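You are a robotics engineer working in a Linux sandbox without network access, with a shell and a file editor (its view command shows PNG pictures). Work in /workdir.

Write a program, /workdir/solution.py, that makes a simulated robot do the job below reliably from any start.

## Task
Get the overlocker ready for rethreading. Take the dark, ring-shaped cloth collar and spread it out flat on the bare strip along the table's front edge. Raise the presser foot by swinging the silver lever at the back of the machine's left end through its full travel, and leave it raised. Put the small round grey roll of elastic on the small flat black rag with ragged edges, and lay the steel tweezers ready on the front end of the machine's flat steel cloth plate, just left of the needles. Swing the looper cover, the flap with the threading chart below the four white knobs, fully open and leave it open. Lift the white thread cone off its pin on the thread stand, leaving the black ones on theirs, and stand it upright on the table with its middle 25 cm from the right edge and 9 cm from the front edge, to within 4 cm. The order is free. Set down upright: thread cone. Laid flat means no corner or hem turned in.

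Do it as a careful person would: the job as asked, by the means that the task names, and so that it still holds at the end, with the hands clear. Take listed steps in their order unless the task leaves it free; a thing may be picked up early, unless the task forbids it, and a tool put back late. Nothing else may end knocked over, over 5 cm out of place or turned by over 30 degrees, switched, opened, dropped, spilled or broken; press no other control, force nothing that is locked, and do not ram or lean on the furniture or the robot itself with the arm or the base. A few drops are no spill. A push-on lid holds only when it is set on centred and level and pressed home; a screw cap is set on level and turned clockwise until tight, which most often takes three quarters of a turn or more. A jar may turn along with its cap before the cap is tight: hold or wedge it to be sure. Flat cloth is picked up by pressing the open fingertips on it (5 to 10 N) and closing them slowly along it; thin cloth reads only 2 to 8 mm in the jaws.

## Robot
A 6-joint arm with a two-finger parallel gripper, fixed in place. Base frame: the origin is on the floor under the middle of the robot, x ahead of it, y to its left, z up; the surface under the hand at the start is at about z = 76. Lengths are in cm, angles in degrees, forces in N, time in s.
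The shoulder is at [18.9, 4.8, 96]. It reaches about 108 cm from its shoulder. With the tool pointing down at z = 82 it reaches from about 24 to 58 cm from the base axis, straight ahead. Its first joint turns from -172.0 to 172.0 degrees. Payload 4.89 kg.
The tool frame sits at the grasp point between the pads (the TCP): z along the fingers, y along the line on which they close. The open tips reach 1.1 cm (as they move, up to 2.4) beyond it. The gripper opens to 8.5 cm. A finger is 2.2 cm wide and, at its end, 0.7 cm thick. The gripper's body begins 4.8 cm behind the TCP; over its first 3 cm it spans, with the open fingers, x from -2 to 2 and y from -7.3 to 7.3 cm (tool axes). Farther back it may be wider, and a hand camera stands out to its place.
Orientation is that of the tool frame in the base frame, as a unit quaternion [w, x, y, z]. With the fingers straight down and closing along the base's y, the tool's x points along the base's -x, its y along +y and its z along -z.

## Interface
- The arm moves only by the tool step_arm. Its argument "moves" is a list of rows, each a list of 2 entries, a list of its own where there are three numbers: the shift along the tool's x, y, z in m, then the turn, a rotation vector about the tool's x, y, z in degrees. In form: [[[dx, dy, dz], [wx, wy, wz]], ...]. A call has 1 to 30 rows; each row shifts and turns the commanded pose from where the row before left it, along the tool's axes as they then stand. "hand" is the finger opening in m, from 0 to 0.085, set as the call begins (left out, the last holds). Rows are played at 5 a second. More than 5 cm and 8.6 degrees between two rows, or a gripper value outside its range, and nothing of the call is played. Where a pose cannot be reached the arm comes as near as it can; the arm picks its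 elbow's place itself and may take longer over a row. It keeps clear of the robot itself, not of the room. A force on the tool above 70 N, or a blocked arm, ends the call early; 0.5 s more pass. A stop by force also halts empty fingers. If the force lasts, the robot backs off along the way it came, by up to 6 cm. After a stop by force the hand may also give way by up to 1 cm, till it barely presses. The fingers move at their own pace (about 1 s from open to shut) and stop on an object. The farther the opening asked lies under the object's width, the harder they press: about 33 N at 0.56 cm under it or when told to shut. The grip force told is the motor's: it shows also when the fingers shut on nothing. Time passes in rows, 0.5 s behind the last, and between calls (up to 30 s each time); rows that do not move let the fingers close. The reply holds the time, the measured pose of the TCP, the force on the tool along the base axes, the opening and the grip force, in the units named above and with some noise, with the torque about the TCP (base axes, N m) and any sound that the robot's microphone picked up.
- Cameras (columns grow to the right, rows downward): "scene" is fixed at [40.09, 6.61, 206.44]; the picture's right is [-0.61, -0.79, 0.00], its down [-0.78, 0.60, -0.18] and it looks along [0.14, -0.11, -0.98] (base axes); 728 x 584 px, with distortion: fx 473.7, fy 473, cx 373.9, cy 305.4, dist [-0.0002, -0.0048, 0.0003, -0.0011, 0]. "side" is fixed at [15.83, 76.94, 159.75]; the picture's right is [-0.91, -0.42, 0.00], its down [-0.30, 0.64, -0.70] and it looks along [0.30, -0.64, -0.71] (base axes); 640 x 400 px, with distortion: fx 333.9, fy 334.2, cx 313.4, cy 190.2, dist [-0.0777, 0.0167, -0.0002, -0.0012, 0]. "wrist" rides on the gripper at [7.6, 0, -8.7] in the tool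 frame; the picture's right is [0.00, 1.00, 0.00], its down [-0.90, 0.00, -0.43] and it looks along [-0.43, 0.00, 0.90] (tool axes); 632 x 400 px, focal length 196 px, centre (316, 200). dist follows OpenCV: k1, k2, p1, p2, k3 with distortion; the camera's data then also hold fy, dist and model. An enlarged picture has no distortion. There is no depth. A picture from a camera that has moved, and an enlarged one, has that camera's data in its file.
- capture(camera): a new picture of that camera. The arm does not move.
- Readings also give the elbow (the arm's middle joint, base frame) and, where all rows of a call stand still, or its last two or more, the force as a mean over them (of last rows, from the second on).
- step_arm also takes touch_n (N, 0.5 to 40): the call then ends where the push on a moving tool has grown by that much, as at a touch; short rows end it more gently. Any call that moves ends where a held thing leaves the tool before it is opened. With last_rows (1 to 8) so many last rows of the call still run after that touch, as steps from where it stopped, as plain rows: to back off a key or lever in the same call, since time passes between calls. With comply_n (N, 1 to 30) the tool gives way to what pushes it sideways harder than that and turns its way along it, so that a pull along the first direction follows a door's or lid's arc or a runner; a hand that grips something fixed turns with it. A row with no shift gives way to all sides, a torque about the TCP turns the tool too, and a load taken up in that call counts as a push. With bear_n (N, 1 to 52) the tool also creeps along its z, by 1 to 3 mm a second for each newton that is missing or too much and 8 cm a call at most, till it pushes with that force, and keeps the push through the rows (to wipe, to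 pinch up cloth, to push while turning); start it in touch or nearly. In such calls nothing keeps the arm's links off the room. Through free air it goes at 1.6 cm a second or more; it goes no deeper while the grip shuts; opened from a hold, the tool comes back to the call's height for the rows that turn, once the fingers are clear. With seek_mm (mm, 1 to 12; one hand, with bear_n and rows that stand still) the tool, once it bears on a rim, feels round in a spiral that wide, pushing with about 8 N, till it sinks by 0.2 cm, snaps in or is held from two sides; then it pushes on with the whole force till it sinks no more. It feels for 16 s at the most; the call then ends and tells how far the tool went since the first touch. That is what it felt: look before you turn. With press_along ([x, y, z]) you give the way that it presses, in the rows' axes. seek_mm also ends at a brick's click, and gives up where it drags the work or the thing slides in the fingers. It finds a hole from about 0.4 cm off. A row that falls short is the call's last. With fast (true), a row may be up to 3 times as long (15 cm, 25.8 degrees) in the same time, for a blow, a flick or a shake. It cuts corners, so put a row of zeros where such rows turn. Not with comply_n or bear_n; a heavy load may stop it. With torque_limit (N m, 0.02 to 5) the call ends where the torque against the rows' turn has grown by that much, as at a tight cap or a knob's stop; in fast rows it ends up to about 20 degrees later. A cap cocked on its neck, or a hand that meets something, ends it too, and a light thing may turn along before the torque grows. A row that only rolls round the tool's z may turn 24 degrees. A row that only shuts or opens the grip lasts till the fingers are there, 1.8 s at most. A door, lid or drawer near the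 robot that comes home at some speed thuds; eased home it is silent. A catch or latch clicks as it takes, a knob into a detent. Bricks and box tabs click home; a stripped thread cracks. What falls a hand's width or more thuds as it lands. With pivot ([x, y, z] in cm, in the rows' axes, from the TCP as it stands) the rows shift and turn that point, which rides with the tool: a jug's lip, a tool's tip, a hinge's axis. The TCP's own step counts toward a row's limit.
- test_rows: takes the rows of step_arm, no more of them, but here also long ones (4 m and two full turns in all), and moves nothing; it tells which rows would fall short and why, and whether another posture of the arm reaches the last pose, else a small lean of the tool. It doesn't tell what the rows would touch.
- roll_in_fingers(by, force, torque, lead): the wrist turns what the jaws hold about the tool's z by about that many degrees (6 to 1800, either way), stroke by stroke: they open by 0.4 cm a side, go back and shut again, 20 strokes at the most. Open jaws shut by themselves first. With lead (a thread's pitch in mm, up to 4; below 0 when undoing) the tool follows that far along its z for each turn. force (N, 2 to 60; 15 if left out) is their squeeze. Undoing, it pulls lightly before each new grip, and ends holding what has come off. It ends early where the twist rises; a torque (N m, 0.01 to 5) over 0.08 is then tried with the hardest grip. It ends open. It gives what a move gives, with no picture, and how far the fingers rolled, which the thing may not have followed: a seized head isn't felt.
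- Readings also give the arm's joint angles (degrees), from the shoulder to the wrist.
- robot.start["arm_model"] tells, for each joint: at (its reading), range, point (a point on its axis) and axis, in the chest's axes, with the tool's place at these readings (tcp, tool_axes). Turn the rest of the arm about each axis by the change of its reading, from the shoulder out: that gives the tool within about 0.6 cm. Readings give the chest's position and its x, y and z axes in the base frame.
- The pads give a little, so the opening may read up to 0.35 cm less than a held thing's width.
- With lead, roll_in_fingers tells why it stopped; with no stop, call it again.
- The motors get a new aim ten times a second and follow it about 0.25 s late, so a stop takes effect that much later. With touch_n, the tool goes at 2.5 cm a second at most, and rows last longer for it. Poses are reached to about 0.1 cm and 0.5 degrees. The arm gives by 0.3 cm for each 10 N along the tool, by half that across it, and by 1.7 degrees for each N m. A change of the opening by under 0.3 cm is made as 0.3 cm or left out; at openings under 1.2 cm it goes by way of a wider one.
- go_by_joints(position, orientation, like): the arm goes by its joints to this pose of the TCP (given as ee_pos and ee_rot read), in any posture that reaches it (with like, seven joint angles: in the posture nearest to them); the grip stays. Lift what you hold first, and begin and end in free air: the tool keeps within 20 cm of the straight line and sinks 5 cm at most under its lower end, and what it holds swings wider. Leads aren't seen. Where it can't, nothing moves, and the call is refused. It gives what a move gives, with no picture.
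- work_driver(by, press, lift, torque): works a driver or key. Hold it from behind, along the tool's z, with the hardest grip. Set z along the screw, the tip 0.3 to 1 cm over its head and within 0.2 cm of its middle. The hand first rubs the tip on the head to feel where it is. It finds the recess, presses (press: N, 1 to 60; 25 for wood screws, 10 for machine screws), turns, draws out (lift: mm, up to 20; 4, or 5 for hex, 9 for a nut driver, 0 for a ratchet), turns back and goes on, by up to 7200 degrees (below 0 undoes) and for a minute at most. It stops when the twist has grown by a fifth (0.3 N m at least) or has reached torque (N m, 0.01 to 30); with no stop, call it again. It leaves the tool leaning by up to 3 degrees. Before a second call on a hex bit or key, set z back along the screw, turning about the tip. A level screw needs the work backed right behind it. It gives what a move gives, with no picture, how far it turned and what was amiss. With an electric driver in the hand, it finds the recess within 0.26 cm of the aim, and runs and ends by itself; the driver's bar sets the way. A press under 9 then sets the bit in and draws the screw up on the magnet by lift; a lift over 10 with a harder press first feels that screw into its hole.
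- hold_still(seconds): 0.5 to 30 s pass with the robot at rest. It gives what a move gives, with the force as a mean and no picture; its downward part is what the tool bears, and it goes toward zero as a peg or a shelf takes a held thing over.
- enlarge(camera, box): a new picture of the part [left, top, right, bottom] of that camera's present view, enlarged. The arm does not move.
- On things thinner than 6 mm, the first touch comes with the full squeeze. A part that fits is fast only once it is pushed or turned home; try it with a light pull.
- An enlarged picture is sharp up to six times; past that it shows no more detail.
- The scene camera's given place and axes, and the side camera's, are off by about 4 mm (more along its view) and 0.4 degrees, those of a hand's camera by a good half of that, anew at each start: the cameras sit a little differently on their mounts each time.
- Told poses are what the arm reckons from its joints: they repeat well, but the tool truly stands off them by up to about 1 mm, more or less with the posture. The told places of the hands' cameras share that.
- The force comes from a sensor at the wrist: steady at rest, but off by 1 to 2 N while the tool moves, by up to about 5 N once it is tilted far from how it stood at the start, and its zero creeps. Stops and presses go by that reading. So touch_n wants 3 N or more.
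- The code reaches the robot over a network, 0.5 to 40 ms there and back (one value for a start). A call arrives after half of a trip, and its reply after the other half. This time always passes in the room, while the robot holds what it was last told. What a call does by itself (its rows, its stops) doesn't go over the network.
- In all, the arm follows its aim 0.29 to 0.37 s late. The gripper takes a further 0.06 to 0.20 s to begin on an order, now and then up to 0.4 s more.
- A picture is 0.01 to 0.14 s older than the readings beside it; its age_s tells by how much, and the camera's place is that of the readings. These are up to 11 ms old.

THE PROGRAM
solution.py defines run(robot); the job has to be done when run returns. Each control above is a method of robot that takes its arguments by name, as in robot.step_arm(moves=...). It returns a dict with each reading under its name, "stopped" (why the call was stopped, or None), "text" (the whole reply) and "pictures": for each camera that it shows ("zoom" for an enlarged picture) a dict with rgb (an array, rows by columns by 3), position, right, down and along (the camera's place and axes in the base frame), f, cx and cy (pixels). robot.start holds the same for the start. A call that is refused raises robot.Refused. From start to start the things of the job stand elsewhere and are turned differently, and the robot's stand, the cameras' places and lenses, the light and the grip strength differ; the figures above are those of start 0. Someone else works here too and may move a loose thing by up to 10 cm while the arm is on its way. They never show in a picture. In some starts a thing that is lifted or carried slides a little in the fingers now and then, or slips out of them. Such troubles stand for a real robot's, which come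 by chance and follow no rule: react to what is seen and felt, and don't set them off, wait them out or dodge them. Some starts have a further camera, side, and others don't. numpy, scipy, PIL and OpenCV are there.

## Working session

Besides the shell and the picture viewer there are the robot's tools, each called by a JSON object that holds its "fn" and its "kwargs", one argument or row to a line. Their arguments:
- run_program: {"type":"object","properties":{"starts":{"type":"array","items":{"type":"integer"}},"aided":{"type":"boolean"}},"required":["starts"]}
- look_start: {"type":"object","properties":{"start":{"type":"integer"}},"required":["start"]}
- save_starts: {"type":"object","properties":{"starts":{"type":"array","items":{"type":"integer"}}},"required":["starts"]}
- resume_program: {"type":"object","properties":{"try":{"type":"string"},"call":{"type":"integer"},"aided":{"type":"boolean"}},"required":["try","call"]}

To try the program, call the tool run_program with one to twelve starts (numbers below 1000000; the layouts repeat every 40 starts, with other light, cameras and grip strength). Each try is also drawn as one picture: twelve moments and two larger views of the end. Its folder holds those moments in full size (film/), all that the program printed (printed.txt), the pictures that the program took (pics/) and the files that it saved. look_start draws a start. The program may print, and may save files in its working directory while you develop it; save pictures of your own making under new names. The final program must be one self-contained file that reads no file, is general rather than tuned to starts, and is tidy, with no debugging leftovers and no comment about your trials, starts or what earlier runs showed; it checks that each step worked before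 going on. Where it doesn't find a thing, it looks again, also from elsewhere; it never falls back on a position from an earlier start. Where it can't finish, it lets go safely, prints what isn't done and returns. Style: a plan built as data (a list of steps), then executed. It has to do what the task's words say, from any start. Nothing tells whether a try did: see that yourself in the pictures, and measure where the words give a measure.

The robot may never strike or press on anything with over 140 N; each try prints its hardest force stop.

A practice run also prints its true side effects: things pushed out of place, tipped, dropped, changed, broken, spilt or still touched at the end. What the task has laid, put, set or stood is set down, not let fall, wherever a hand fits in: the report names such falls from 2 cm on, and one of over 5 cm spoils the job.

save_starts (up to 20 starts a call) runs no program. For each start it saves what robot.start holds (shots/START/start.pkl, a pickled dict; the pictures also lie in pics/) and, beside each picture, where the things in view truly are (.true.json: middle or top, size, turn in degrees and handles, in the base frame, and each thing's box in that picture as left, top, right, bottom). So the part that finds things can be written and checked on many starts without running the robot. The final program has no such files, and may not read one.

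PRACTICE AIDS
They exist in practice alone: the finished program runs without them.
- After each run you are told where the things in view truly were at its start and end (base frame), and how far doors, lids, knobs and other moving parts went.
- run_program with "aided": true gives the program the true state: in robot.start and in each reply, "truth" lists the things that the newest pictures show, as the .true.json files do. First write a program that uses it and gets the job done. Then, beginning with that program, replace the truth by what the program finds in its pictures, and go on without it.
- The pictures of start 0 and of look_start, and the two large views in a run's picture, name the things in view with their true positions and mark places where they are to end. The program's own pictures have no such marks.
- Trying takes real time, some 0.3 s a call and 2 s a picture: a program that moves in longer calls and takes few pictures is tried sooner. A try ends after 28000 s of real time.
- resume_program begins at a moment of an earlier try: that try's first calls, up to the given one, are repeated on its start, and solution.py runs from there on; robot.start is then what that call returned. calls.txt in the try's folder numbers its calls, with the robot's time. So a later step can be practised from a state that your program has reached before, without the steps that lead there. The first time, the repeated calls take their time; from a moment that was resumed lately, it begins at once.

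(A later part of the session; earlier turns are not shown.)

```bash
cd /workdir; cat dev/src/10_head.py; cat dev/src/30_hand.py
```

```text
"""Gets an overlocker ready for rethreading.

Lengths are in cm and angles in degrees. The work frame stands on the table top under the middle of the
machine's row of knobs: x points into the table, y to the left and z up.
"""
from collections import Counter, namedtuple

import cv2
import numpy as np
from scipy import ndimage, optimize
from scipy.spatial.transform import Rotation

TABLE_HEIGHT, TABLE_WIDTH = 76.0, 122.0
UP = np.array([0.0, 0.0, 1.0])

# The gripper and its camera, in the tool frame.
CAMERA_PLACE = np.array([7.6, 0.0, -8.7])
CAMERA_AXES = np.array([[0.0, 1.0, 0.0], [-0.9015, 0.0, -0.4327], [-0.4327, 0.0, 0.9015]])
FULL_OPENING, HALF_WIDTH, WRIST_LENGTH = 8.5, 7.3, 24.0
CRUISE_HEIGHT = 20.0

# The arm's first axis in the base frame, and how far from it the downward hand works.
ARM_AXIS, NEAREST, FARTHEST = np.array([6.0, 0.0, 0.0]), 29.0, 80.0

# The build of the machine, in the work frame.
KNOB_HEIGHT, KNOB_PITCH = 17.65, 3.2
PLATE_HEIGHT, PLATE_FRONT, PLATE_MIDDLE = 6.5, -2.2, np.array([2.3, 18.0, 6.5])
LEVER_PIVOT, LEVER_TRAVEL = np.array([19.4, 15.7, 19.0]), 40.0
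COVER_HINGE, COVER_TRAVEL = np.array([2.7, -2.1, 1.7]), 80.0
UNDER_GUIDE = np.array([10.2, -23.1, 12.6])

# The sizes of the loose things.
ROLL_RADIUS, ROLL_HEIGHT = 2.0, 1.2
TWEEZERS_LENGTH, TWEEZERS_HEIGHT = 13.7, 0.8
CONE_RADIUS, CONE_HEIGHT, CONE_WIDTHS, CONE_GRIP, PIN_HEIGHT = 2.05, 12.8, (3.3, 4.7), 8.0, 14.7

# The flat collar: its area without and with the hole, and its outlines. The first point of the hem is its one sharp
# corner; x points to the narrow end of the ring and y to its bowed side.
COLLAR_AREA, COLLAR_SPREAD = 137.0, 173.0
COLLAR_HEM = np.array([[-10.0, -4.1], [-2.7, -4.8], [3.0, -5.8], [5.0, -5.2], [6.4, -3.2], [6.8, 1.7], [6.0, 5.2],
                       [4.5, 6.7], [1.5, 7.3], [-1.5, 6.6], [-7.9, 3.7], [-9.7, 0.0]])
COLLAR_HOLE = np.array([[-4.4, -1.6], [2.3, -2.8], [3.5, -2.0], [4.1, 0.8], [3.5, 2.3], [1.3, 2.7], [-3.3, 1.5],
                        [-4.4, 0.0]])

# Places on the table, from its front right corner.
CONE_GOAL, COLLAR_GOAL, STRIP_DEPTH = np.array([9.0, 25.0, 0.0]), np.array([13.5, 93.0, 0.0]), 27.0


class Trouble(Exception):
    """An attempt at a step went wrong."""


class Knock(Trouble):
    """The arm ran into something."""


# ---------------------------------------------------------------------------------------------- geometry

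def vec(*values):
    return np.array(values, float)


def unit(v):
    return np.asarray(v, float) / np.linalg.norm(v)


def heading(azimuth):
    """The level unit vector (or vectors) of an azimuth."""
    a = np.radians(azimuth)
    return np.stack([np.cos(a), np.sin(a), np.zeros_like(a)], -1)


def azimuth_of(v):
    return float(np.degrees(np.arctan2(v[1], v[0])))


def turn_about(axis, angle):
    return Rotation.from_rotvec(unit(axis) * np.radians(angle)).as_matrix()


def tool_axes(z, x):
    z = unit(z)
    x = unit(x - z * (x @ z))
    return np.c_[x, np.cross(z, x), z]


def lean(azimuth, tilt):
    """The fingers tilted from straight down toward an azimuth, closing level, with the camera behind them."""
    ahead, t = heading(azimuth), np.radians(tilt)
    return tool_axes(ahead * np.sin(t) - UP * np.cos(t), -ahead * np.cos(t) - UP * np.sin(t))


def upright(closing):
    """The fingers straight down, closing along a level direction, with the least turn of the wrist."""
    return lean((azimuth_of(closing) + 180) % 180 - 90, 0)


def tip_reach(opening):
    """How far the fingertips stand beyond the grasp point."""
    return float(np.interp(opening, [0, 2, 3.5, 5, 7, 8.5], [2.4, 2.38, 2.3, 2.1, 1.65, 1.1]))


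def room_for_hand(points):
    """How far the upright hand, low over points of the table, could still go toward the machine."""
    return np.interp(points[..., 1], [-24, -18, -12, 4, 8], [3, -0.5, -5.3, -5.3, -9]) - points[..., 0]


def is_open_table(points):
    """Whether points lie in front of the machine or beside it."""
    return room_for_hand(points) > -7


def grid(centre, half_x, half_y, step, z):
    """Points of a level rectangle, indexed by x and then by y."""
    x, y = np.meshgrid(np.arange(-half_x, half_x + step / 2, step), np.arange(-half_y, half_y + step / 2, step),
                       indexing="ij")
    return np.dstack([x + centre[0], y + centre[1], np.full(x.shape, float(z))])


def disc(diameter):
    return cv2.getStructuringElement(cv2.MORPH_ELLIPSE, (int(diameter) | 1,) * 2)


def smoothed(loop, width):
    return ndimage.gaussian_filter1d(loop, width, axis=0, mode="wrap")


def resampled(loop, step):
    """A closed line through some points, as points an even step apart."""
    loop = np.vstack([loop, loop[:1]])
    run = np.append(0, np.cumsum(np.linalg.norm(np.diff(loop, axis=0), axis=1)))
    return np.column_stack([np.interp(np.arange(0, run[-1], step), run, values) for values in loop.T])


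def outward_normals(loop, width):
    tangents = np.roll(smoothed(loop, width), -1, 0) - np.roll(smoothed(loop, width), 1, 0)
    normals = np.cross(tangents, UP) / (np.linalg.norm(tangents, axis=1, keepdims=True) + 1e-9)
    return normals * np.sign(np.sum(normals * (loop - loop.mean(0))))


def peak(score):
    return np.unravel_index(np.nanargmax(score), score.shape)


def polish(score, start, steps):
    """The arguments near a start for which a score is highest, and that score."""
    simplex = np.asarray(start, float) + np.vstack([np.zeros(len(steps)), np.diag(steps)])
    best = optimize.minimize(lambda v: -score(v), simplex[0], method="Nelder-Mead",
                             options=dict(initial_simplex=simplex, xatol=0.01, fatol=1e-4))
    return best.x, -best.fun


class Frame:
    """A level frame, given in the robot's base frame."""

    def __init__(self, origin, azimuth=0.0):
        self.origin, self.azimuth, self.axes = np.asarray(origin, float), azimuth, turn_about(UP, azimuth)

    def from_base(self, point):
        return (np.asarray(point, float) - self.origin) @ self.axes

    def to_base(self, point):
        return self.axes @ point + self.origin

    def child(self, origin, azimuth):
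        return Frame(self.to_base(origin), self.azimuth + azimuth)


DOWN = lean(0, 0)


# ---------------------------------------------------------------------------------------------- the hand

class Hand:
    """Moves the gripper through poses (place, axes) of a frame and takes pictures with its camera."""
    STILL = [[0, 0, 0], [0, 0, 0]]

    def __init__(self, robot):
        self.robot, self.reading = robot, robot.start
        self.frame = Frame(TABLE_HEIGHT * UP)
        self.camera_offset = np.zeros(3)
        self.loaded = False
        self.way_out = []

    @property
    def place(self):
        return self.frame.from_base(self.reading["ee_pos"])

    @property
    def axes(self):
        w, x, y, z = self.reading["ee_rot"]
        return self.frame.axes.T @ Rotation.from_quat([x, y, z, w]).as_matrix()

    @property
    def opening(self):
        return self.reading["opening"]

    def reach_to(self, point):
        """The level distance of a point from the arm's first axis."""
        return np.linalg.norm((point - self.frame.from_base(ARM_AXIS))[..., :2], axis=-1)

    def outward(self, point):
        """The level direction from the arm's first axis to a point."""
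        return unit((point - self.frame.from_base(ARM_AXIS)) * [1, 1, 0])

    def clear_of_body(self, point):
        """A point, moved outward as far as the downward hand must stay from the robot.

        To the left and high up that is farther, as the elbow then leans back toward the robot's body.
        """
        left = np.interp(azimuth_of(self.frame.to_base(point) - ARM_AXIS), [35, 50], [0, 1])
        nearest = NEAREST + left * np.interp(point[2], [7, 12, 20, 28], [0, 3.5, 8, 11.5])
        return point + max(0, nearest - self.reach_to(point)) * self.outward(point)

    def round_body(self, way):
        """A way whose long legs are bent outward where they would pass too near to the robot."""
        bent = []
        for (place, axes), (goal, goal_axes) in zip([(self.place, self.axes), *way], way):
            spin = Rotation.from_matrix(axes.T @ goal_axes).as_rotvec()
            for share in np.linspace(0, 1, int(np.linalg.norm(goal - place) / 4.5) + 1)[1:-1]:
                point = place + share * (goal - place)
                if np.linalg.norm(self.clear_of_body(point) - point) > 0.7:
                    bent.append((self.clear_of_body(point), axes @ Rotation.from_rotvec(share * spin).as_matrix()))
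            bent.append((goal, goal_axes))
        return bent

    def rows(self, way, step, turn=8.4):
        place, axes, rows = self.place, self.axes, []
        for goal, goal_axes in way:
            spin = Rotation.from_matrix(axes.T @ goal_axes).as_rotvec()
            count = int(np.ceil(max(np.linalg.norm(goal - place) / step, np.degrees(np.linalg.norm(spin)) / turn)))
            for _ in range(count):
                rows.append([(axes.T @ (goal - place) / count / 100).tolist(), np.degrees(spin / count).tolist()])
                axes = axes @ Rotation.from_rotvec(spin / count).as_matrix()
            place = goal
        return rows or [self.STILL]

    def can_reach(self, *way):
        return "would fall short" not in self.robot.test_rows(moves=self.rows(way, 15, 25)[:30])["text"]

    def play(self, rows, opening=None, **options):
        """Plays rows; returns whether they ended at a touch."""
        if opening is not None:
            options["hand"] = opening / 100
        for first in range(0, len(rows), 30):
            self.reading = self.robot.step_arm(moves=rows[first:first + 30], **options)
            reason = self.reading["stopped"]
            if reason and "touch_n" in options and "as was asked" in reason:
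                return True
            if reason:
                self.loaded &= "left the tool" not in reason
                raise (Knock if "passed its limit" in reason or "blocked" in reason else Trouble)(reason)
        return False

    def move(self, *way, step=4.9, opening=None, within=1.5):
        """Goes through free air."""
        self.play(self.rows(self.round_body(way), step), opening)
        if np.linalg.norm(self.place - way[-1][0]) > within:
            raise Trouble("a pose was out of reach")

    def feel(self, *way, force=4.0, step=0.5):
        """Goes slowly until the push has grown by a force; returns whether it did."""
        return self.play(self.rows(way, step), touch_n=force)

    def shift(self, *offsets, step=2.0):
        self.move(*[(self.place + offset, self.axes) for offset in offsets], step=step)

    def lower(self, depth, force=4.0, step=0.3):
        return self.feel((self.place - depth * UP, self.axes), force=force, step=step)

    def bearing(self, press):
        """The options of a call that bears straight down with a force."""
        return {"bear_n": press, "press_along": (-UP @ self.axes).tolist()} if press else {}

    def wait(self, rows=2, opening=None, press=None):
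        """Stands still, for the fingers to move; with press, bearing down with that force."""
        self.play([self.STILL] * rows, opening, **self.bearing(press))

    def grip(self, thinnest, thickest, opening=0.0, press=None):
        self.wait(4, opening, press)
        if not thinnest < self.opening < thickest:
            raise Trouble(f"the fingers closed to {self.opening:.2f} cm, which is not the thing")
        self.loaded = True

    def release(self, opening, press=None):
        self.loaded = False
        self.wait(3, opening, press)

    def drag(self, start, shift, axes):
        """Rests the shut fingertips lightly on a point and draws them over the table."""
        at = start - tip_reach(0) * axes[:, 2]
        self.move((at + 1.8 * UP - 6 * axes[:, 2], axes), (at + 1.8 * UP, axes), opening=0)
        if not self.lower(2.8):
            raise Trouble("there was nothing under the fingers to drag")
        self.play(self.rows([(self.place + shift, axes)], 1.2), **self.bearing(3))
        self.shift(4 * UP)

    def travel(self, *way, **options):
        """Goes to the first pose over the top of everything that is on the front of the table, then on."""
        if np.linalg.norm((way[0][0] - self.place)[:2]) > 12:
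            ends = [(self.place, self.axes), way[0]]
            way = [(self.clear_of_body(np.maximum(p, [-np.inf, -np.inf, CRUISE_HEIGHT])), a) for p, a in ends] + [*way]
        self.move(*way, **options)

    def carry_low(self, goal):
        """Carries a thing just over the table, keeping in front of the machine."""
        line = np.linspace(self.place, goal, 8)[1:]
        line[:-1, 0] -= np.maximum(0, 3 - room_for_hand(line[:-1]))
        self.move(*[(point, self.axes) for point in line])

    def enter(self, *way, opening=None):
        """Goes in close to the machine by a way that withdraw takes back."""
        self.way_out = list(way[::-1])
        self.travel(*way, opening=opening)

    def withdraw(self):
        way, self.way_out = self.way_out, []
        if way:
            self.move(*way)

    def let_go(self):
        """Sets down whatever is still held, opens a little and backs off to free air."""
        self.wait()
        if self.loaded and self.opening > 0.1:
            self.lower(self.place[2] - 1.5, step=1.0)
        self.release(min(FULL_OPENING, self.opening + 2.5))
        for out in (0, 4, 8):
            raised = self.place + 2 * UP + out * self.outward(self.place)
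            way = [(raised, self.axes), (raised - 7 * self.axes[:, 2], self.axes)]
            if self.can_reach(*way):
                self.feel(*way, force=15, step=1.0)
                break
        self.withdraw()

    def zoom(self, target, half, lowest=0.07):
        """An enlarged wrist picture of what lies within half (1.6 times that sideways) of a target."""
        x, y, depth = CAMERA_AXES @ ((target - self.place) @ self.axes - CAMERA_PLACE)
        u, v, size = 316 + 196 * x / depth, 200 + 196 * y / depth, 196 * half / depth
        box = np.clip([u - 1.58 * size, v - size, u + 1.58 * size, v + size], 0, [632, 400, 632, 400])
        picture = self.robot.enlarge(camera="wrist", box=[int(b) for b in box])["pictures"]["zoom"]
        return View(picture, self.frame, self.camera_offset, lowest)

    @staticmethod
    def viewpoint(target, distance, azimuth, elevation):
        """The pose from which the camera sees a target clear of the fingers."""
        axes = lean(azimuth, 80 - elevation)
        sight = heading(azimuth) * np.cos(np.radians(elevation)) - UP * np.sin(np.radians(elevation))
        return target - distance * sight - axes @ CAMERA_PLACE, axes

    def look(self, target, half, distance, azimuth=0, elevation=80):
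        self.travel(self.viewpoint(target, distance, azimuth, elevation), within=7)
        return self.zoom(target, half)

    def look_down(self, target, half):
        """Looks at a part of the table from above, keeping off the machine and within reach."""
        place, axes = self.viewpoint(target, 2.7 * half, 0, 80)
        place[0] = min(place[0], -11 if place[1] > -18 else -5)
        place = self.clear_of_body(place)
        while self.reach_to(place) > FARTHEST:
            place[1] += np.sign(self.frame.from_base(ARM_AXIS)[1] - place[1])
        eye = place + axes @ CAMERA_PLACE
        axes = lean(0, max(0, np.degrees(np.arctan2(target[0] - eye[0], eye[2])) - 10))
        self.travel((eye - axes @ CAMERA_PLACE, axes))
        return self.zoom(target, half)
```

```bash
cd /workdir; cat dev/src/40_job.py | sed -n 1,360p
```

```text
# ---------------------------------------------------------------------------------------------- the steps

class Job:
    """The hand, and what has been learned of the workplace."""

    def __init__(self, robot):
        self.robot, self.hand = robot, Hand(robot)
        self.table = None
        self.seen = {}
        self.lever_before = None
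        self.settled, self.knocks = set(), Counter()
        self.collar, self.collar_moves, self.spreads = None, 0, []
        self.cone_tries = 0
        self.random = np.random.default_rng(0)

    def on_table(self, x, y):
        return self.table.to_base(vec(x, y, 0))

    def last_seen(self, name):
        return [self.seen[name]] if name in self.seen else []

    def scan(self, finder, spots, close_half):
        """Looks down on spots until a thing shows, then at it from near by; gives what was found and the view."""
        for spot in spots:
            found = finder(self.hand.look_down(spot, 14), spot, 14)
            if found is not None:
                spot = np.atleast_2d(found)[0]
                view = self.hand.look_down(spot, close_half)
                found = finder(view, spot, close_half)
                if found is not None:
                    return found, view
        return None, None

    def search(self, name, finder, close_half):
        """Scans the front of the table for a loose thing, first where it was last seen."""
        spots = [vec(-15, -2, 0), vec(-15, -26, 0), vec(-15, 24, 0)]
        spots += [self.on_table(13, y) for y in (45, 20, 70, 95)]
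        found, view = self.scan(finder, self.last_seen(name) + spots, close_half)
        if found is None:
            raise Trouble(f"no {name} to be seen on the table")
        self.seen[name] = np.atleast_2d(found)[0]
        return found, view

    def back_off(self):
        self.hand.let_go()
        if self.table is not None:
            self.hand.travel((vec(-17, np.clip(self.hand.place[1], -25, 50), CRUISE_HEIGHT + 4), DOWN))


# The workplace

def find_table_corner(job):
    hand, scene = job.hand, job.robot.start["pictures"]["scene"]
    base = Frame(TABLE_HEIGHT * UP)
    for aside in (15, 35, -10, None):
        azimuth, front, right = find_table(View(scene, base))
        if front is not None and right is not None:
            return base.child(heading(azimuth) * front + heading(azimuth + 90) * right, azimuth)
        if aside is not None:
            hand.frame = base.child(np.zeros(3), azimuth if front is not None else 0)
            hand.move((vec(40, hand.place[1], hand.place[2]), hand.axes), (vec(40, aside, hand.place[2]), DOWN))
            scene = job.robot.capture(camera="scene")["pictures"]["scene"]
    raise Trouble("the table's edges were not found")


def calibrate_camera(hand):
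    hand.move((hand.clear_of_body(vec(20, hand.place[1], hand.place[2])), DOWN), opening=FULL_OPENING)
    for y in (80, 92, 68):
        hand.travel(*[(hand.clear_of_body(vec(17, y, z)), DOWN) for z in (26, 14)])
        offset = camera_offset(hand.robot.enlarge(camera="wrist", box=[211, 180, 421, 313])["pictures"]["zoom"])
        if offset is not None:
            hand.camera_offset = offset
            return


def find_machine(hand):
    for x, y in ((42, 45), (42, 70), (42, 25), (42, 90)):
        hand.travel((hand.clear_of_body(vec(x - 18, y, 26)), DOWN))
        first = hand.look(vec(x, y, 14), 13, 28, 0, 32)
        rays = find_knobs(first)
        if rays is None:
            continue
        row = np.mean([first.eye + ray * (KNOB_HEIGHT - first.eye[2]) / ray[2] for ray in rays], axis=0)
        views = [hand.look(row - 3 * UP, 8, 25, azimuth, 32) for azimuth in (0, -35)]
        rays = [find_knobs(view) for view in views]
        if all(found is not None for found in rays):
            dots = np.array([crossing([view.eye for view in views], pair) for pair in zip(*rays)])
            askew = azimuth_of(dots[-1] - dots[0]) - 90
            return hand.frame.child(dots.mean(0) * [1, 1, 0], askew / 2 if abs(askew) < 1.5 else askew)
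    raise Trouble("the machine's knobs were not found")


def survey(job):
    hand = job.hand
    hand.frame = table = find_table_corner(job)
    calibrate_camera(hand)
    hand.frame = machine = find_machine(hand)
    job.table = Frame(machine.from_base(table.origin), table.azimuth - machine.azimuth)


def workplace_is_known(job):
    return job.table is not None


# The roll of elastic

def locate_rag(job):
    spots = [vec(-5, -24, 0), job.on_table(22, 22), job.on_table(22, 50)]
    for spot in job.last_seen("rag") + spots:
        view = job.hand.look_down(spot, 14)
        rag = find_rag(view, spot, 14)
        if rag is not None:
            job.seen["rag"] = rag
            return rag, view
    raise Trouble("the rag was not found")


def put_roll_on_rag(job):
    hand, opening = job.hand, 6.0
    rag, _ = locate_rag(job)
    roll, view = job.search("roll", find_roll, 7)
    closing = min(heading(np.arange(0.0, 180.0, 15.0)),
                  key=lambda d: clutter(view, finger_marks(roll, d, opening)) + 0.08 * abs(d[0]))
    axes = upright(closing) if min(room_for_hand(roll), room_for_hand(rag)) > 0.5 else lean(0, 20)
    at = roll + 0.3 * UP - axes[:, 2] * tip_reach(2 * ROLL_RADIUS)
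    hand.move((at + 7 * UP, axes), (at + 2 * UP, axes), opening=opening)
    if hand.feel((at, axes)) and hand.place[2] > at[2] + 0.3:
        raise Trouble("the fingers came down on something beside the roll")
    hand.grip(3.2, 4.5)
    hand.shift(3 * UP)
    hand.carry_low(rag + hand.place - roll)
    if not hand.lower(4, force=3, step=0.4):
        raise Trouble("the roll met nothing to lie on")
    hand.release(5.5)
    hand.shift(7 * UP)
    job.seen["roll"] = job.seen["rag"]


def roll_is_on_rag(job):
    rag, view = locate_rag(job)
    roll = find_roll(view, rag, 5, floor=0.2)
    return roll is not None and np.linalg.norm((roll - rag)[:2]) < 2.5


# The collar

PLATE_GATE = (vec(-18, 19, 22), DOWN)


def look_at_plate(hand):
    hand.enter(PLATE_GATE)
    return hand.look(PLATE_MIDDLE, 7.5, 22, 0, 50)


def locate_collar(job):
    spots = [job.table.to_base(COLLAR_GOAL), vec(-12, 22, 0), job.on_table(15, 65), vec(-12, 45, 0), vec(-15, 0, 0)]
    for spot in job.last_seen("collar") + spots:
        for half in (13, 13, 16):
            found = find_collar(job.hand.look_down(spot, half), spot, half, job.table)
            if found is None:
                break
            collar, cut_off = found
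            spot = collar.middle
            if not cut_off and all(np.linalg.norm(spot - rag) > 6 for rag in job.last_seen("rag")):
                job.seen["collar"] = spot
                return collar
    raise Trouble("the collar was not found")


def is_on_strip(job, points, margin):
    depth, along, _ = job.table.from_base(points).T
    return margin < depth.min() and depth.max() < STRIP_DEPTH - margin and along.max() < TABLE_WIDTH - margin


def pinch(hand, point, axes):
    """Presses the slightly open fingertips on cloth and closes them on it."""
    opening = 2.4
    at = point - tip_reach(opening) * axes[:, 2] - (0.66 * axes[:, 0] if axes[2, 2] > -0.99 else 0)
    hand.move((at + 6 * UP, axes), (at + 2 * UP, axes), opening=opening)
    if not hand.lower(3):
        raise Trouble("there was nothing under the fingers to pinch")
    hand.wait(3, press=6)
    hand.grip(0.08, 1.6, press=6)


def lay_out(job, side, tilt):
    """Lowers the hanging collar on to the strip while drawing it along, so that it trails out flat.

    Fingers that are tilted toward the robot take up the slack of a bowed side that hangs there.
    """
    hand, along = job.hand, side * job.table.axes[:, 1]
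    end = job.table.to_base(COLLAR_GOAL + [2, 0, 0]) + 6.5 * along + 1.2 * UP
    start = end - 28 * along + 15 * UP

    def pose(done):
        axes = lean(0, -tilt * min(1, 4 * (1 - done)))
        return start + (end - start) * done - tip_reach(0) * axes[:, 2], axes

    hand.move((pose(0)[0] + 3 * UP, pose(0)[1]), pose(0), step=4)
    hand.move(*[pose(done) for done in np.linspace(0, 1, 17)[1:]])
    hand.lower(2)
    hand.release(2.4, press=4)
    hand.shift(4 * UP)
    job.seen["collar"], job.spreads = job.table.to_base(COLLAR_GOAL), []


def lay_out_again(job, collar):
    """Lifts the collar by its narrow end, or by any far point of its hem where that end is not in order."""
    hand, random = job.hand, job.random
    awkward = 5.0 * ((hand.reach_to(collar.rim) < NEAREST - 2) | (collar.rim[:, 0] > -6))
    hem, outward = collar.hem_toward(collar.axes @ heading(random.normal(8, 3)), collar.origin, -awkward)
    flawed = collar.dent > 1.5 and np.linalg.norm(hem - collar.flaw_place) < 2.5
    by_narrow_end = collar.fit > 45 and random.random() < (0.3 if flawed else 0.95)
    if not by_narrow_end:
        farness = 0.15 * np.linalg.norm(collar.rim - collar.middle, axis=1)
        hem, outward = collar.hem_toward(heading(random.uniform(0, 360)), collar.middle, farness - awkward)
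    axes = upright(outward)
    pinch(hand, hem - random.uniform(1.1, 1.5) * outward + 0.2 * UP, axes)
    hand.move((hand.clear_of_body(hand.place + 19 * UP), axes), step=3)
    bowed_side_near = collar.axes[:, 1] @ axes[:, 0] > 0
    lay_out(job, np.sign(outward @ axes[:, 1]), 30 if by_narrow_end and bowed_side_near else 0)


def stroke(hand, start, shift):
    """Drags cloth with the fingers upright, or leaning out where the robot's body is near."""
    nearest = min(hand.reach_to(start), hand.reach_to(start + shift))
    tilt = np.degrees(np.arcsin(np.clip((NEAREST - nearest) / WRIST_LENGTH, 0, 0.5)))
    hand.drag(start, shift, turn_about(np.cross(UP, hand.outward(start)), tilt) @ upright(shift))


def smooth_out(job, collar):
    """Draws the worst part of the hem outward; where the strip has no room for that, draws the collar back."""
    shift = (min(collar.dent, 5) + job.random.uniform(1.5, 3)) * collar.flaw_normal
    if is_on_strip(job, collar.rim + shift, 2):
        stroke(job.hand, collar.flaw_place - 1.2 * collar.flaw_normal, shift)
        return
    shift = job.table.axes @ ((COLLAR_GOAL - job.table.from_base(collar.middle)) * [1, 0.3, 0])
    if np.linalg.norm(shift) < 3:
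        shift = shift - 3 * collar.flaw_normal
    hem, outward = collar.hem_toward(unit(shift), collar.middle)
    stroke(job.hand, hem - 1.3 * outward, shift)


def spread_collar(job):
    """One move toward a flat collar: off the plate, then strokes while they gain ground, else a new lay."""
    hand, collar = job.hand, job.collar
    job.collar, job.collar_moves = None, job.collar_moves + 1
    if "collar" not in job.seen:
        band = find_draped_band(look_at_plate(hand))
        if band is not None:
            pinch(hand, band, lean(0, 30))
            hand.shift(vec(-1, 1, 5), vec(-5, 3, 13), step=1.5)
            hand.way_out = []
            lay_out(job, -1, 20)
            return
        hand.withdraw()
    collar = collar or locate_collar(job)
    job.spreads.append(collar.spread)
    gaining = len(job.spreads) < 3 or (len(job.spreads) < 12 and collar.spread > job.spreads[-3] + 2)
    near_goal = np.linalg.norm(collar.middle - job.table.to_base(COLLAR_GOAL)) < 13
    if collar.fit > 45 and near_goal and gaining:
        smooth_out(job, collar)
    else:
        lay_out_again(job, collar)


def collar_is_spread(job):
    """Whether it lies flat on the strip. Slight ripples are borne the more, the longer they have withstood."""
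    collar = locate_collar(job)
    allowed = np.interp(job.collar_moves, [15, 100], [1.0, 1.7]) + (0.4 if "collar" in job.settled else 0)
    if is_on_strip(job, collar.rim, 2.3) and collar.unevenness() < allowed:
        job.settled.add("collar")
        return True
    job.collar = collar
    return False


# The tweezers

TWEEZERS_AZIMUTH, TURNING_PLACE = 57.0, vec(-18, 14, 6)


def pick_tweezers(job):
    """Takes the tweezers where the fingers have room, raking them out first if they lie close to the machine.

    Returns how far from their middle they are held, along the tool's x.
    """
    hand, opening = job.hand, 2.2
    (middle, heel), view = job.search("tweezers", find_tweezers, 9)
    if max(room_for_hand(middle + side * 2.5 * heel) for side in (1, -1)) < 0:
        behind = middle + vec(min(2.6, room_for_hand(middle) + 7), 0, 0.6)
        hand.drag(behind, vec(room_for_hand(behind) - 2.5, 0, 0), lean(0, 35))
        (middle, heel), view = job.search("tweezers", find_tweezers, 9)
    across = np.cross(UP, heel)
    axes = upright(across)

    def awkwardness(offset):
        return clutter(view, finger_marks(middle + offset * heel, across, opening)) + 0.015 * abs(offset - 0.5)

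    offsets = [offset for offset in (0.0, 4.7, 2.5, -2.5, -4.5) if room_for_hand(middle + offset * heel) >= 0]
    for offset in sorted(offsets, key=awkwardness):
        at = middle + offset * heel + (tip_reach(opening) + 0.17) * UP
        hand.move((at + 5 * UP, axes), (at + 2.5 * UP, axes), opening=opening)
        if not hand.feel((at, axes), step=0.4) or hand.place[2] < at[2] + 0.2:
            hand.grip(0.12, 1.3)
            return offset * float(heel @ axes[:, 0])
        hand.shift(3 * UP)
    raise Trouble("the fingers found no room beside the tweezers")


def lay_tweezers_on_plate(job):
    hand = job.hand
    offset = pick_tweezers(job)
    fingers = lean(TWEEZERS_AZIMUTH - 90, 25 + 1.4 * abs(offset))[:, 2]
    axes = tool_axes(fingers, heading(TWEEZERS_AZIMUTH) * (1 if offset > 0 else -1))
    at = PLATE_MIDDLE + vec(-0.1, 0.3, 0.45) + offset * axes[:, 0] - 2.4 * axes[:, 2]
    hand.shift(3.5 * UP, vec(min(0, room_for_hand(hand.place) - 8), 0, 3.5), step=1.5)
    hand.carry_low(TURNING_PLACE)
    hand.enter((TURNING_PLACE, DOWN), (TURNING_PLACE, axes), (vec(-10, 19, at[2] + 2.5), axes))
    hand.move((at + 2.5 * UP, axes), step=3)
    if not hand.lower(3.5, force=3, step=0.3):
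        raise Trouble("the tweezers met nothing to lie on")
    hand.shift(0.15 * UP)
    hand.release(1.8)
    hand.shift(UP - 3 * axes[:, 2], step=1.5)
    hand.withdraw()
    del job.seen["tweezers"]


def tweezers_are_on_plate(job):
    view = look_at_plate(job.hand)
    job.hand.withdraw()
    found = find_tweezers(view, PLATE_MIDDLE, 7, PLATE_HEIGHT, np.arange(-18.0, 19.0, 2.0) + TWEEZERS_AZIMUTH)
    return found is not None and np.linalg.norm(found[0] - PLATE_MIDDLE) < 3.5


# The presser foot's lever

LEVER_GATE = (vec(-14, 33, 28), DOWN)


def lever_picture(hand):
    """The log brightness over the space that the lever's handle swings through."""
    hand.enter(LEVER_GATE)
    view = hand.look(LEVER_PIVOT + vec(0, 5, -2), 5, 30, -35, 25)
    swing, radius = np.meshgrid(np.radians(np.arange(-6.0, 47.0)), np.arange(4.0, 7.0, 0.1))
    tone = view.sample(LEVER_PIVOT + np.dstack([0 * swing, radius * np.cos(swing), -radius * np.sin(swing)]))
    return tone - np.median(tone)


def raise_presser_foot(job):
    hand, axes = job.hand, lean(-90, 10)

    def pad(angle):
        """The pose in which the shut fingertips lie on the handle at an angle of its swing."""
        return LEVER_PIVOT + turn_about([-1, 0, 0], angle) @ vec(0, 6.2, 0.5) - tip_reach(0) * axes[:, 2], axes

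    if job.lever_before is None:
        job.lever_before = lever_picture(hand)
```

```bash
cd /workdir; cat dev/src/40_job.py | sed -n 361,700p
```

```text
    hand.enter(LEVER_GATE, (vec(-4, 33, 28), axes), (LEVER_PIVOT + vec(0, 11, 9), axes), opening=0)
    hand.move(pad(-15), step=2)
    touched = hand.feel(*[pad(angle) for angle in range(-10, 56, 5)], force=12)
    if touched and hand.place[2] < pad(LEVER_TRAVEL - 8)[0][2]:
        job.settled.add("lever")
    hand.shift(vec(0, 2, 2))
    hand.withdraw()


def presser_foot_is_raised(job):
    if "lever" not in job.settled:
        return False
    change = np.abs(lever_picture(job.hand) - job.lever_before)
    job.hand.withdraw()
    return min(change[:, :13].mean(), change[:, -13:].mean()) > 0.08


# The looper cover

def on_cover(angle, up, out):
    """A point of the cover, given from its hinge, with the cover opened by an angle."""
    return COVER_HINGE + turn_about([0, -1, 0], angle) @ vec(out, 0, up)


def cover_is_ajar(job):
    """Whether the dark panel behind the cover shows in place of the pale chart."""
    view = job.hand.look(vec(0, 1, 8), 10, 28, 0, 32)
    y, z = np.meshgrid(np.arange(-4.0, 6.0, 0.2), np.arange(6.0, 9.0, 0.2))
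    panel = np.nanmedian(view.sample(np.dstack([np.full(y.shape, 4.5), y, z])))
    return panel < np.percentile(view.tone, 75) - 0.8


def pull_cover_ajar(hand):
    axes = lean(0, 58)

    def tab(angle, out):
        return on_cover(angle, 11.45, out) + 1.1 * axes[:, 0] - 2.3 * axes[:, 2], axes

    hand.move(tab(0, -7), tab(0, -1.2), opening=5)
    if not hand.feel(tab(0, 1), step=0.3):
        raise Trouble("the cover was not where the fingers felt for it")
    out = hand.place[0] - tab(0, 0)[0][0] - 0.2
    hand.move(tab(0, out))
    hand.grip(2.8, 4.0, opening=2)
    hand.loaded = False
    hand.feel(*[tab(angle, out - angle / 80) for angle in range(3, 34, 3)], force=25, step=0.7)
    hand.release(5)
    hand.shift(vec(-3, 0, 4))


def open_cover(job):
    hand, axes = job.hand, lean(0, 40)

    def rim(angle, depth):
        return on_cover(angle, 11.7, 2.4) - 1.1 * axes[:, 0] + (depth - tip_reach(0)) * axes[:, 2], axes

    if not cover_is_ajar(job):
        pull_cover_ajar(hand)
    hand.move(rim(27, -2), opening=0)
    hand.feel(rim(27, 1.3), force=5)
    touched = hand.feel(*[rim(angle, 1.3) for angle in range(30, 92, 3)], force=12, step=0.7)
    if touched and hand.place[2] < rim(COVER_TRAVEL - 6, 1.3)[0][2]:
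        job.settled.add("cover")
    hand.shift(vec(0.5, 0, 1.5), vec(-4, 0, 9))


def cover_is_open(job):
    return "cover" in job.settled and cover_is_ajar(job)


# The thread cone

STAND_GATE, CONE_TILT, FLATTEST_TILT = (vec(-14, -18, 30), lean(-20, 55)), 67, 73

# Grips on a lying cone: the turn from its axis, the tilt and the way from its middle to its tip. The first lets the
# hand swing it upright; the flat ones reach under the stand.
LYING_GRIPS = [(0, CONE_TILT - 90, 1.6), (180, -20, 1.6), (0, 20, 1.6), (180, 20, 1.6),
               (0, 40, -2.5), (180, 40, 2.5), (-22, 40, -2.5), (158, 40, 2.5)]


def facing_at(hand, place):
    """The azimuth along which the leaning hand reaches a place of the table well."""
    return float(np.interp(hand.reach_to(place), [29, 43, 60, 80, 95], [50, 25, 10, 10, -10]))


def cone_goal(job):
    goal = job.table.to_base(CONE_GOAL)
    return goal, facing_at(job.hand, goal)


def room_to_swing(job):
    """A place near the cone's goal where the hand can swing it between lying and upright."""
    hand, goal = job.hand, cone_goal(job)[0]
    return goal + vec(4, 0, 8) + max(0, 40 - hand.reach_to(goal)) * hand.outward(goal)


def spots_under_cone_way(job):
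    return [cone_goal(job)[0], vec(-22, -27, 0), vec(-12, -30, 0), vec(-2, -33, 0)]


def locate_cone_at_stand(hand):
    """The foot of the cone, on its pin or hanging by its thread from the guide; or None."""
    hand.enter(STAND_GATE)
    for *spot, azimuth in ((14, -32, 16, -15), (*UNDER_GUIDE, 0), (20, -20, 16, -15), (8, -42, 16, -15)):
        views = [hand.look(spot + 7 * UP, 11.5, 33, azimuth + aside, 15) for aside in (0, -30)]
        foot = find_cone(views, spot, 10, spot[2] + np.linspace(-1, 1, 5))
        if foot is not None:
            return foot
    hand.withdraw()
    return None


def locate_standing_cone(hand, spot):
    for aside, half in ((0, 7), (15, 12)):
        view = hand.look(spot + 3 * UP, half + 2, 28, facing_at(hand, spot) + aside, 38)
        foot = find_cone([view], spot, half, [0.0])
        if foot is not None:
            return view.eye + (foot - view.eye) * view.eye[2] / (view.eye[2] - foot[2])
    return None


def grip_cone(hand, foot, axes):
    at = foot + CONE_GRIP * UP
    hand.move((at - 9 * axes[:, 2], axes), opening=8)
    if hand.feel((at - 0.3 * axes[:, 2], axes), force=5, step=1):
        raise Trouble("the fingers met something on their way round the cone")
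    hand.grip(*CONE_WIDTHS, opening=3)


def cone_in_hand(hand):
    """The foot of the held cone, which may have slid, and the angle by which it has tipped away from the camera.

    All that is dark counts alike, so that the bore does not pass for the foot ring. Of fits that are equally good
    the one nearest to the camera is taken, as it just fills that ring.
    """
    at, across = hand.place + 0.3 * hand.axes[:, 2], hand.axes[:, 1]
    view = hand.zoom(at - 6 * UP, 9, lowest=np.inf)
    view.tone = np.maximum(view.tone, np.percentile(view.tone, 75) - 1.4)

    def pose(length, aside, tipped):
        axis = turn_about(across, tipped) @ UP
        return at - np.multiply.outer(length, axis) + np.multiply.outer(aside, across), axis

    lengths, asides = np.meshgrid(np.arange(5.0, 12.5, 0.15), np.linspace(-0.45, 0.45, 7))
    tips = np.arange(-30, 61, 3)
    tip, *cell = peak(np.array([cone_likeness(view, *pose(lengths, asides, tipped)) for tipped in tips]))
    best, score = polish(lambda v: cone_likeness(view, *pose(*v)) + 0.008 * v[2],
                         [lengths[tuple(cell)], asides[tuple(cell)], tips[tip]], [0.15, 0.1, 2])
    best = best if score > 0.45 else (CONE_GRIP, 0, 0)
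    return pose(*best)[0], best[2]


def lift_cone_off_pin(job, foot):
    """Lifts the cone over its pin and brings it down in front of the stand; returns the fingers' tilt."""
    hand, at, lift = job.hand, foot + CONE_GRIP * UP, (PIN_HEIGHT + 1.1) * UP
    grips = [grip for grip in ((0, CONE_TILT), (-10, CONE_TILT), (-20, 69))
             if hand.can_reach((at, lean(*grip)), (at + lift + UP, lean(*grip)))] or [(-32, FLATTEST_TILT)]
    azimuth, tilt = grips[job.cone_tries % len(grips)]
    job.cone_tries += 1
    axes = lean(azimuth, tilt)
    grip_cone(hand, foot, axes)
    at, width = hand.place, hand.opening
    if hand.feel((at + lift, axes), force=12, step=1.5):
        raise Trouble("the cone or its thread caught on the way up")
    slid = foot[2] + lift[2] - cone_in_hand(hand)[0][2]
    if slid > 1.6 or hand.opening < width - 0.25:
        hand.lower(lift[2], force=8, step=1.0)
        hand.release(8)
        raise Trouble("the cone slid in the fingers, so it was put back on its pin")
    if slid > 0.5:
        lift = lift + slid * UP
        hand.feel((at + lift, axes), force=12)
    if hand.feel((at + lift + vec(-2, -1.5, 0), axes), force=6):
        hand.move((at + lift, axes))
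        raise Trouble("the cone did not come clear of its pin")
    hand.move((at + lift + vec(-4, -2.5, -3.8), lean(0.85 * azimuth - 8, tilt)),
              (at + vec(-7, -2.5, 8), lean(0.6 * azimuth - 22, tilt)), step=1.5)
    return tilt


def draw_thread_free(hand, axes):
    """Draws the cone down and away, so that its thread rises clear of the fingers, until the thread lets go."""
    for force in (20, 30, 40):
        hand.move((UNDER_GUIDE + vec(-6, -9.6, 17.6), axes), step=1.5)
        hand.way_out = []
        if not hand.feel((hand.place + vec(-6.8, -5.3, -12.3), axes), force=force):
            return
    raise Trouble("the cone's thread would not come free")


def take_cone_from_stand(job):
    hand = job.hand
    foot = locate_cone_at_stand(hand)
    if foot is None:
        return None
    if np.linalg.norm(foot - UNDER_GUIDE) > 7.5:
        tilt = lift_cone_off_pin(job, foot)
    else:
        tilt = CONE_TILT
        grip_cone(hand, UNDER_GUIDE, lean(15, tilt))
        hand.shift(vec(-4, -2, 3))
    draw_thread_free(hand, lean(-55, tilt))
    hand.move((vec(-12, -33, 17), lean((cone_goal(job)[1] - 55) / 2, tilt)), step=3)
    return tilt


def take_standing_cone(job):
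    hand = job.hand
    for spot in spots_under_cone_way(job):
        foot = locate_standing_cone(hand, spot)
        if foot is not None and (foot := locate_standing_cone(hand, foot)) is not None:
            grip_cone(hand, foot, lean(facing_at(hand, foot), CONE_TILT))
            hand.shift(5 * UP)
            return CONE_TILT
    return None


def grip_lying_cone(hand, middle, tip):
    """Takes a lying cone by the first grip that has room and is in reach; gives that grip's turn and tilt."""
    for turn, tilt, along in LYING_GRIPS:
        axes = lean(azimuth_of(tip) + turn, tilt)
        at = middle + along * tip - 0.85 * axes[:, 2]
        above = at - 7 * axes[:, 2]
        body = at + np.array([[0, HALF_WIDTH, -8], [0, -HALF_WIDTH, -8], [0, 0, -WRIST_LENGTH]]) @ axes.T
        way = [(above + 3 * UP, axes), (above, axes), (at, axes)]
        if room_for_hand(body).min() > -2 and hand.can_reach(*way):
            hand.move(*way[:-1], opening=6.8)
            if hand.feel(way[-1], force=5) and hand.place[2] > at[2] + 0.4:
                raise Trouble("the fingers came down on something beside the cone")
            hand.grip(*CONE_WIDTHS, opening=3)
            return turn, tilt
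    raise Trouble("the cone lies out of reach")


def take_lying_cone(job):
    """Swings a cone that has fallen over upright. Where the grip does not allow that, lays it ready first."""
    hand, facing, roomy = job.hand, cone_goal(job)[1], room_to_swing(job)
    spots = spots_under_cone_way(job) + [vec(-17, -2, 0), vec(-28, -2, 0)]
    for _ in range(3):
        found, _ = job.scan(find_lying_cone, spots, 14)
        if found is None:
            return None
        turn, tilt = grip_lying_cone(hand, *found)
        hand.shift(5 * UP)
        hand.move((roomy, lean(0, tilt)), (roomy, lean(facing + turn, tilt)), step=3)
        if (turn, tilt) == LYING_GRIPS[0][:2]:
            hand.move((roomy + 6 * UP, lean(facing, CONE_TILT)))
            return CONE_TILT
        hand.lower(6, force=3, step=0.4)
        hand.release(6.8)
        hand.shift(8 * UP)
        spots = [roomy * [1, 1, 0]] + spots
    raise Trouble("the cone would not lie so that it can be swung upright")


def stand_cone_on_table(job):
    """Takes the cone from the stand, or from wherever it has come down since, and sets it down at its place.

    Each way of taking it gives the tilt of the fingers that hold it upright.
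    """
    hand, (goal, facing) = job.hand, cone_goal(job)
    tilt = take_cone_from_stand(job) or take_lying_cone(job) or take_standing_cone(job)
    if tilt is None:
        raise Trouble("the white cone was not found")
    hand.move((goal + vec(9, -5, 15), lean(facing, tilt)), (goal + 14 * UP, lean(facing, tilt)), step=3)
    if hand.opening < CONE_WIDTHS[0]:
        hand.release(7.5)
        raise Trouble("the cone has slid out of the fingers")
    foot, tipped = cone_in_hand(hand)
    if tilt + tipped > FLATTEST_TILT + 8:
        hand.move((room_to_swing(job), lean(facing, tilt + tipped - 90)), step=3)
        raise Trouble("the cone has tipped in the fingers, so it is laid down to be taken anew")
    axes = lean(facing, min(tilt + tipped, FLATTEST_TILT) if abs(tipped) > 8 else tilt)
    at = goal + axes @ hand.axes.T @ (hand.place - foot)
    hand.move((vec(*at[:2], hand.place[2]), axes), step=2)
    if not hand.lower(hand.place[2] - at[2] + 3, force=3, step=0.4):
        raise Trouble("the cone met nothing to stand on")
    hand.release(7.5)
    hand.shift(10 * UP)


def cone_stands_at_goal(job):
    goal = cone_goal(job)[0]
    foot = locate_standing_cone(job.hand, goal)
    return foot is not None and np.linalg.norm(foot - goal) < 2.5


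# ---------------------------------------------------------------------------------------------- the plan

Step = namedtuple("Step", "goal act check tries")

SURVEY = Step("find the table and the machine", survey, workplace_is_known, 3)
PLAN = [
    Step("put the roll of elastic on the rag", put_roll_on_rag, roll_is_on_rag, 6),
    Step("spread the collar flat on the front strip", spread_collar, collar_is_spread, 160),
    Step("lay the tweezers on the cloth plate", lay_tweezers_on_plate, tweezers_are_on_plate, 6),
    Step("raise the presser foot", raise_presser_foot, presser_foot_is_raised, 3),
    Step("open the looper cover", open_cover, cover_is_open, 3),
    Step("stand the white cone on the table", stand_cone_on_table, cone_stands_at_goal, 7),
]


def attempt(job, goal, *actions):
    """Runs actions and gives the last one's result; where one goes wrong, lets go safely and gives False."""
    try:
        return [action(job) for action in actions][-1]
    except Exception as trouble:
        print(f"{goal}: {trouble!r}")
        job.knocks[goal] += isinstance(trouble, Knock)
    try:
        job.back_off()
    except (Trouble, job.robot.Refused) as trouble:
        print(f"backing off: {trouble!r}")
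    return False


def carry_out(job, step):
    """Acts and checks until the step has worked, its tries are used up or it has twice run into something."""
    return any(job.knocks[step.goal] < 2 and attempt(job, step.goal, step.act, step.check) for _ in range(step.tries))


def run(robot):
    job, undone = Job(robot), PLAN
    if carry_out(job, SURVEY):
        for step in PLAN:
            carry_out(job, step)
        undone = [step for step in PLAN if not (attempt(job, step.goal, step.check) or carry_out(job, step))]
    print("Not done: " + "; ".join(step.goal for step in undone) if undone else "All done.")
```

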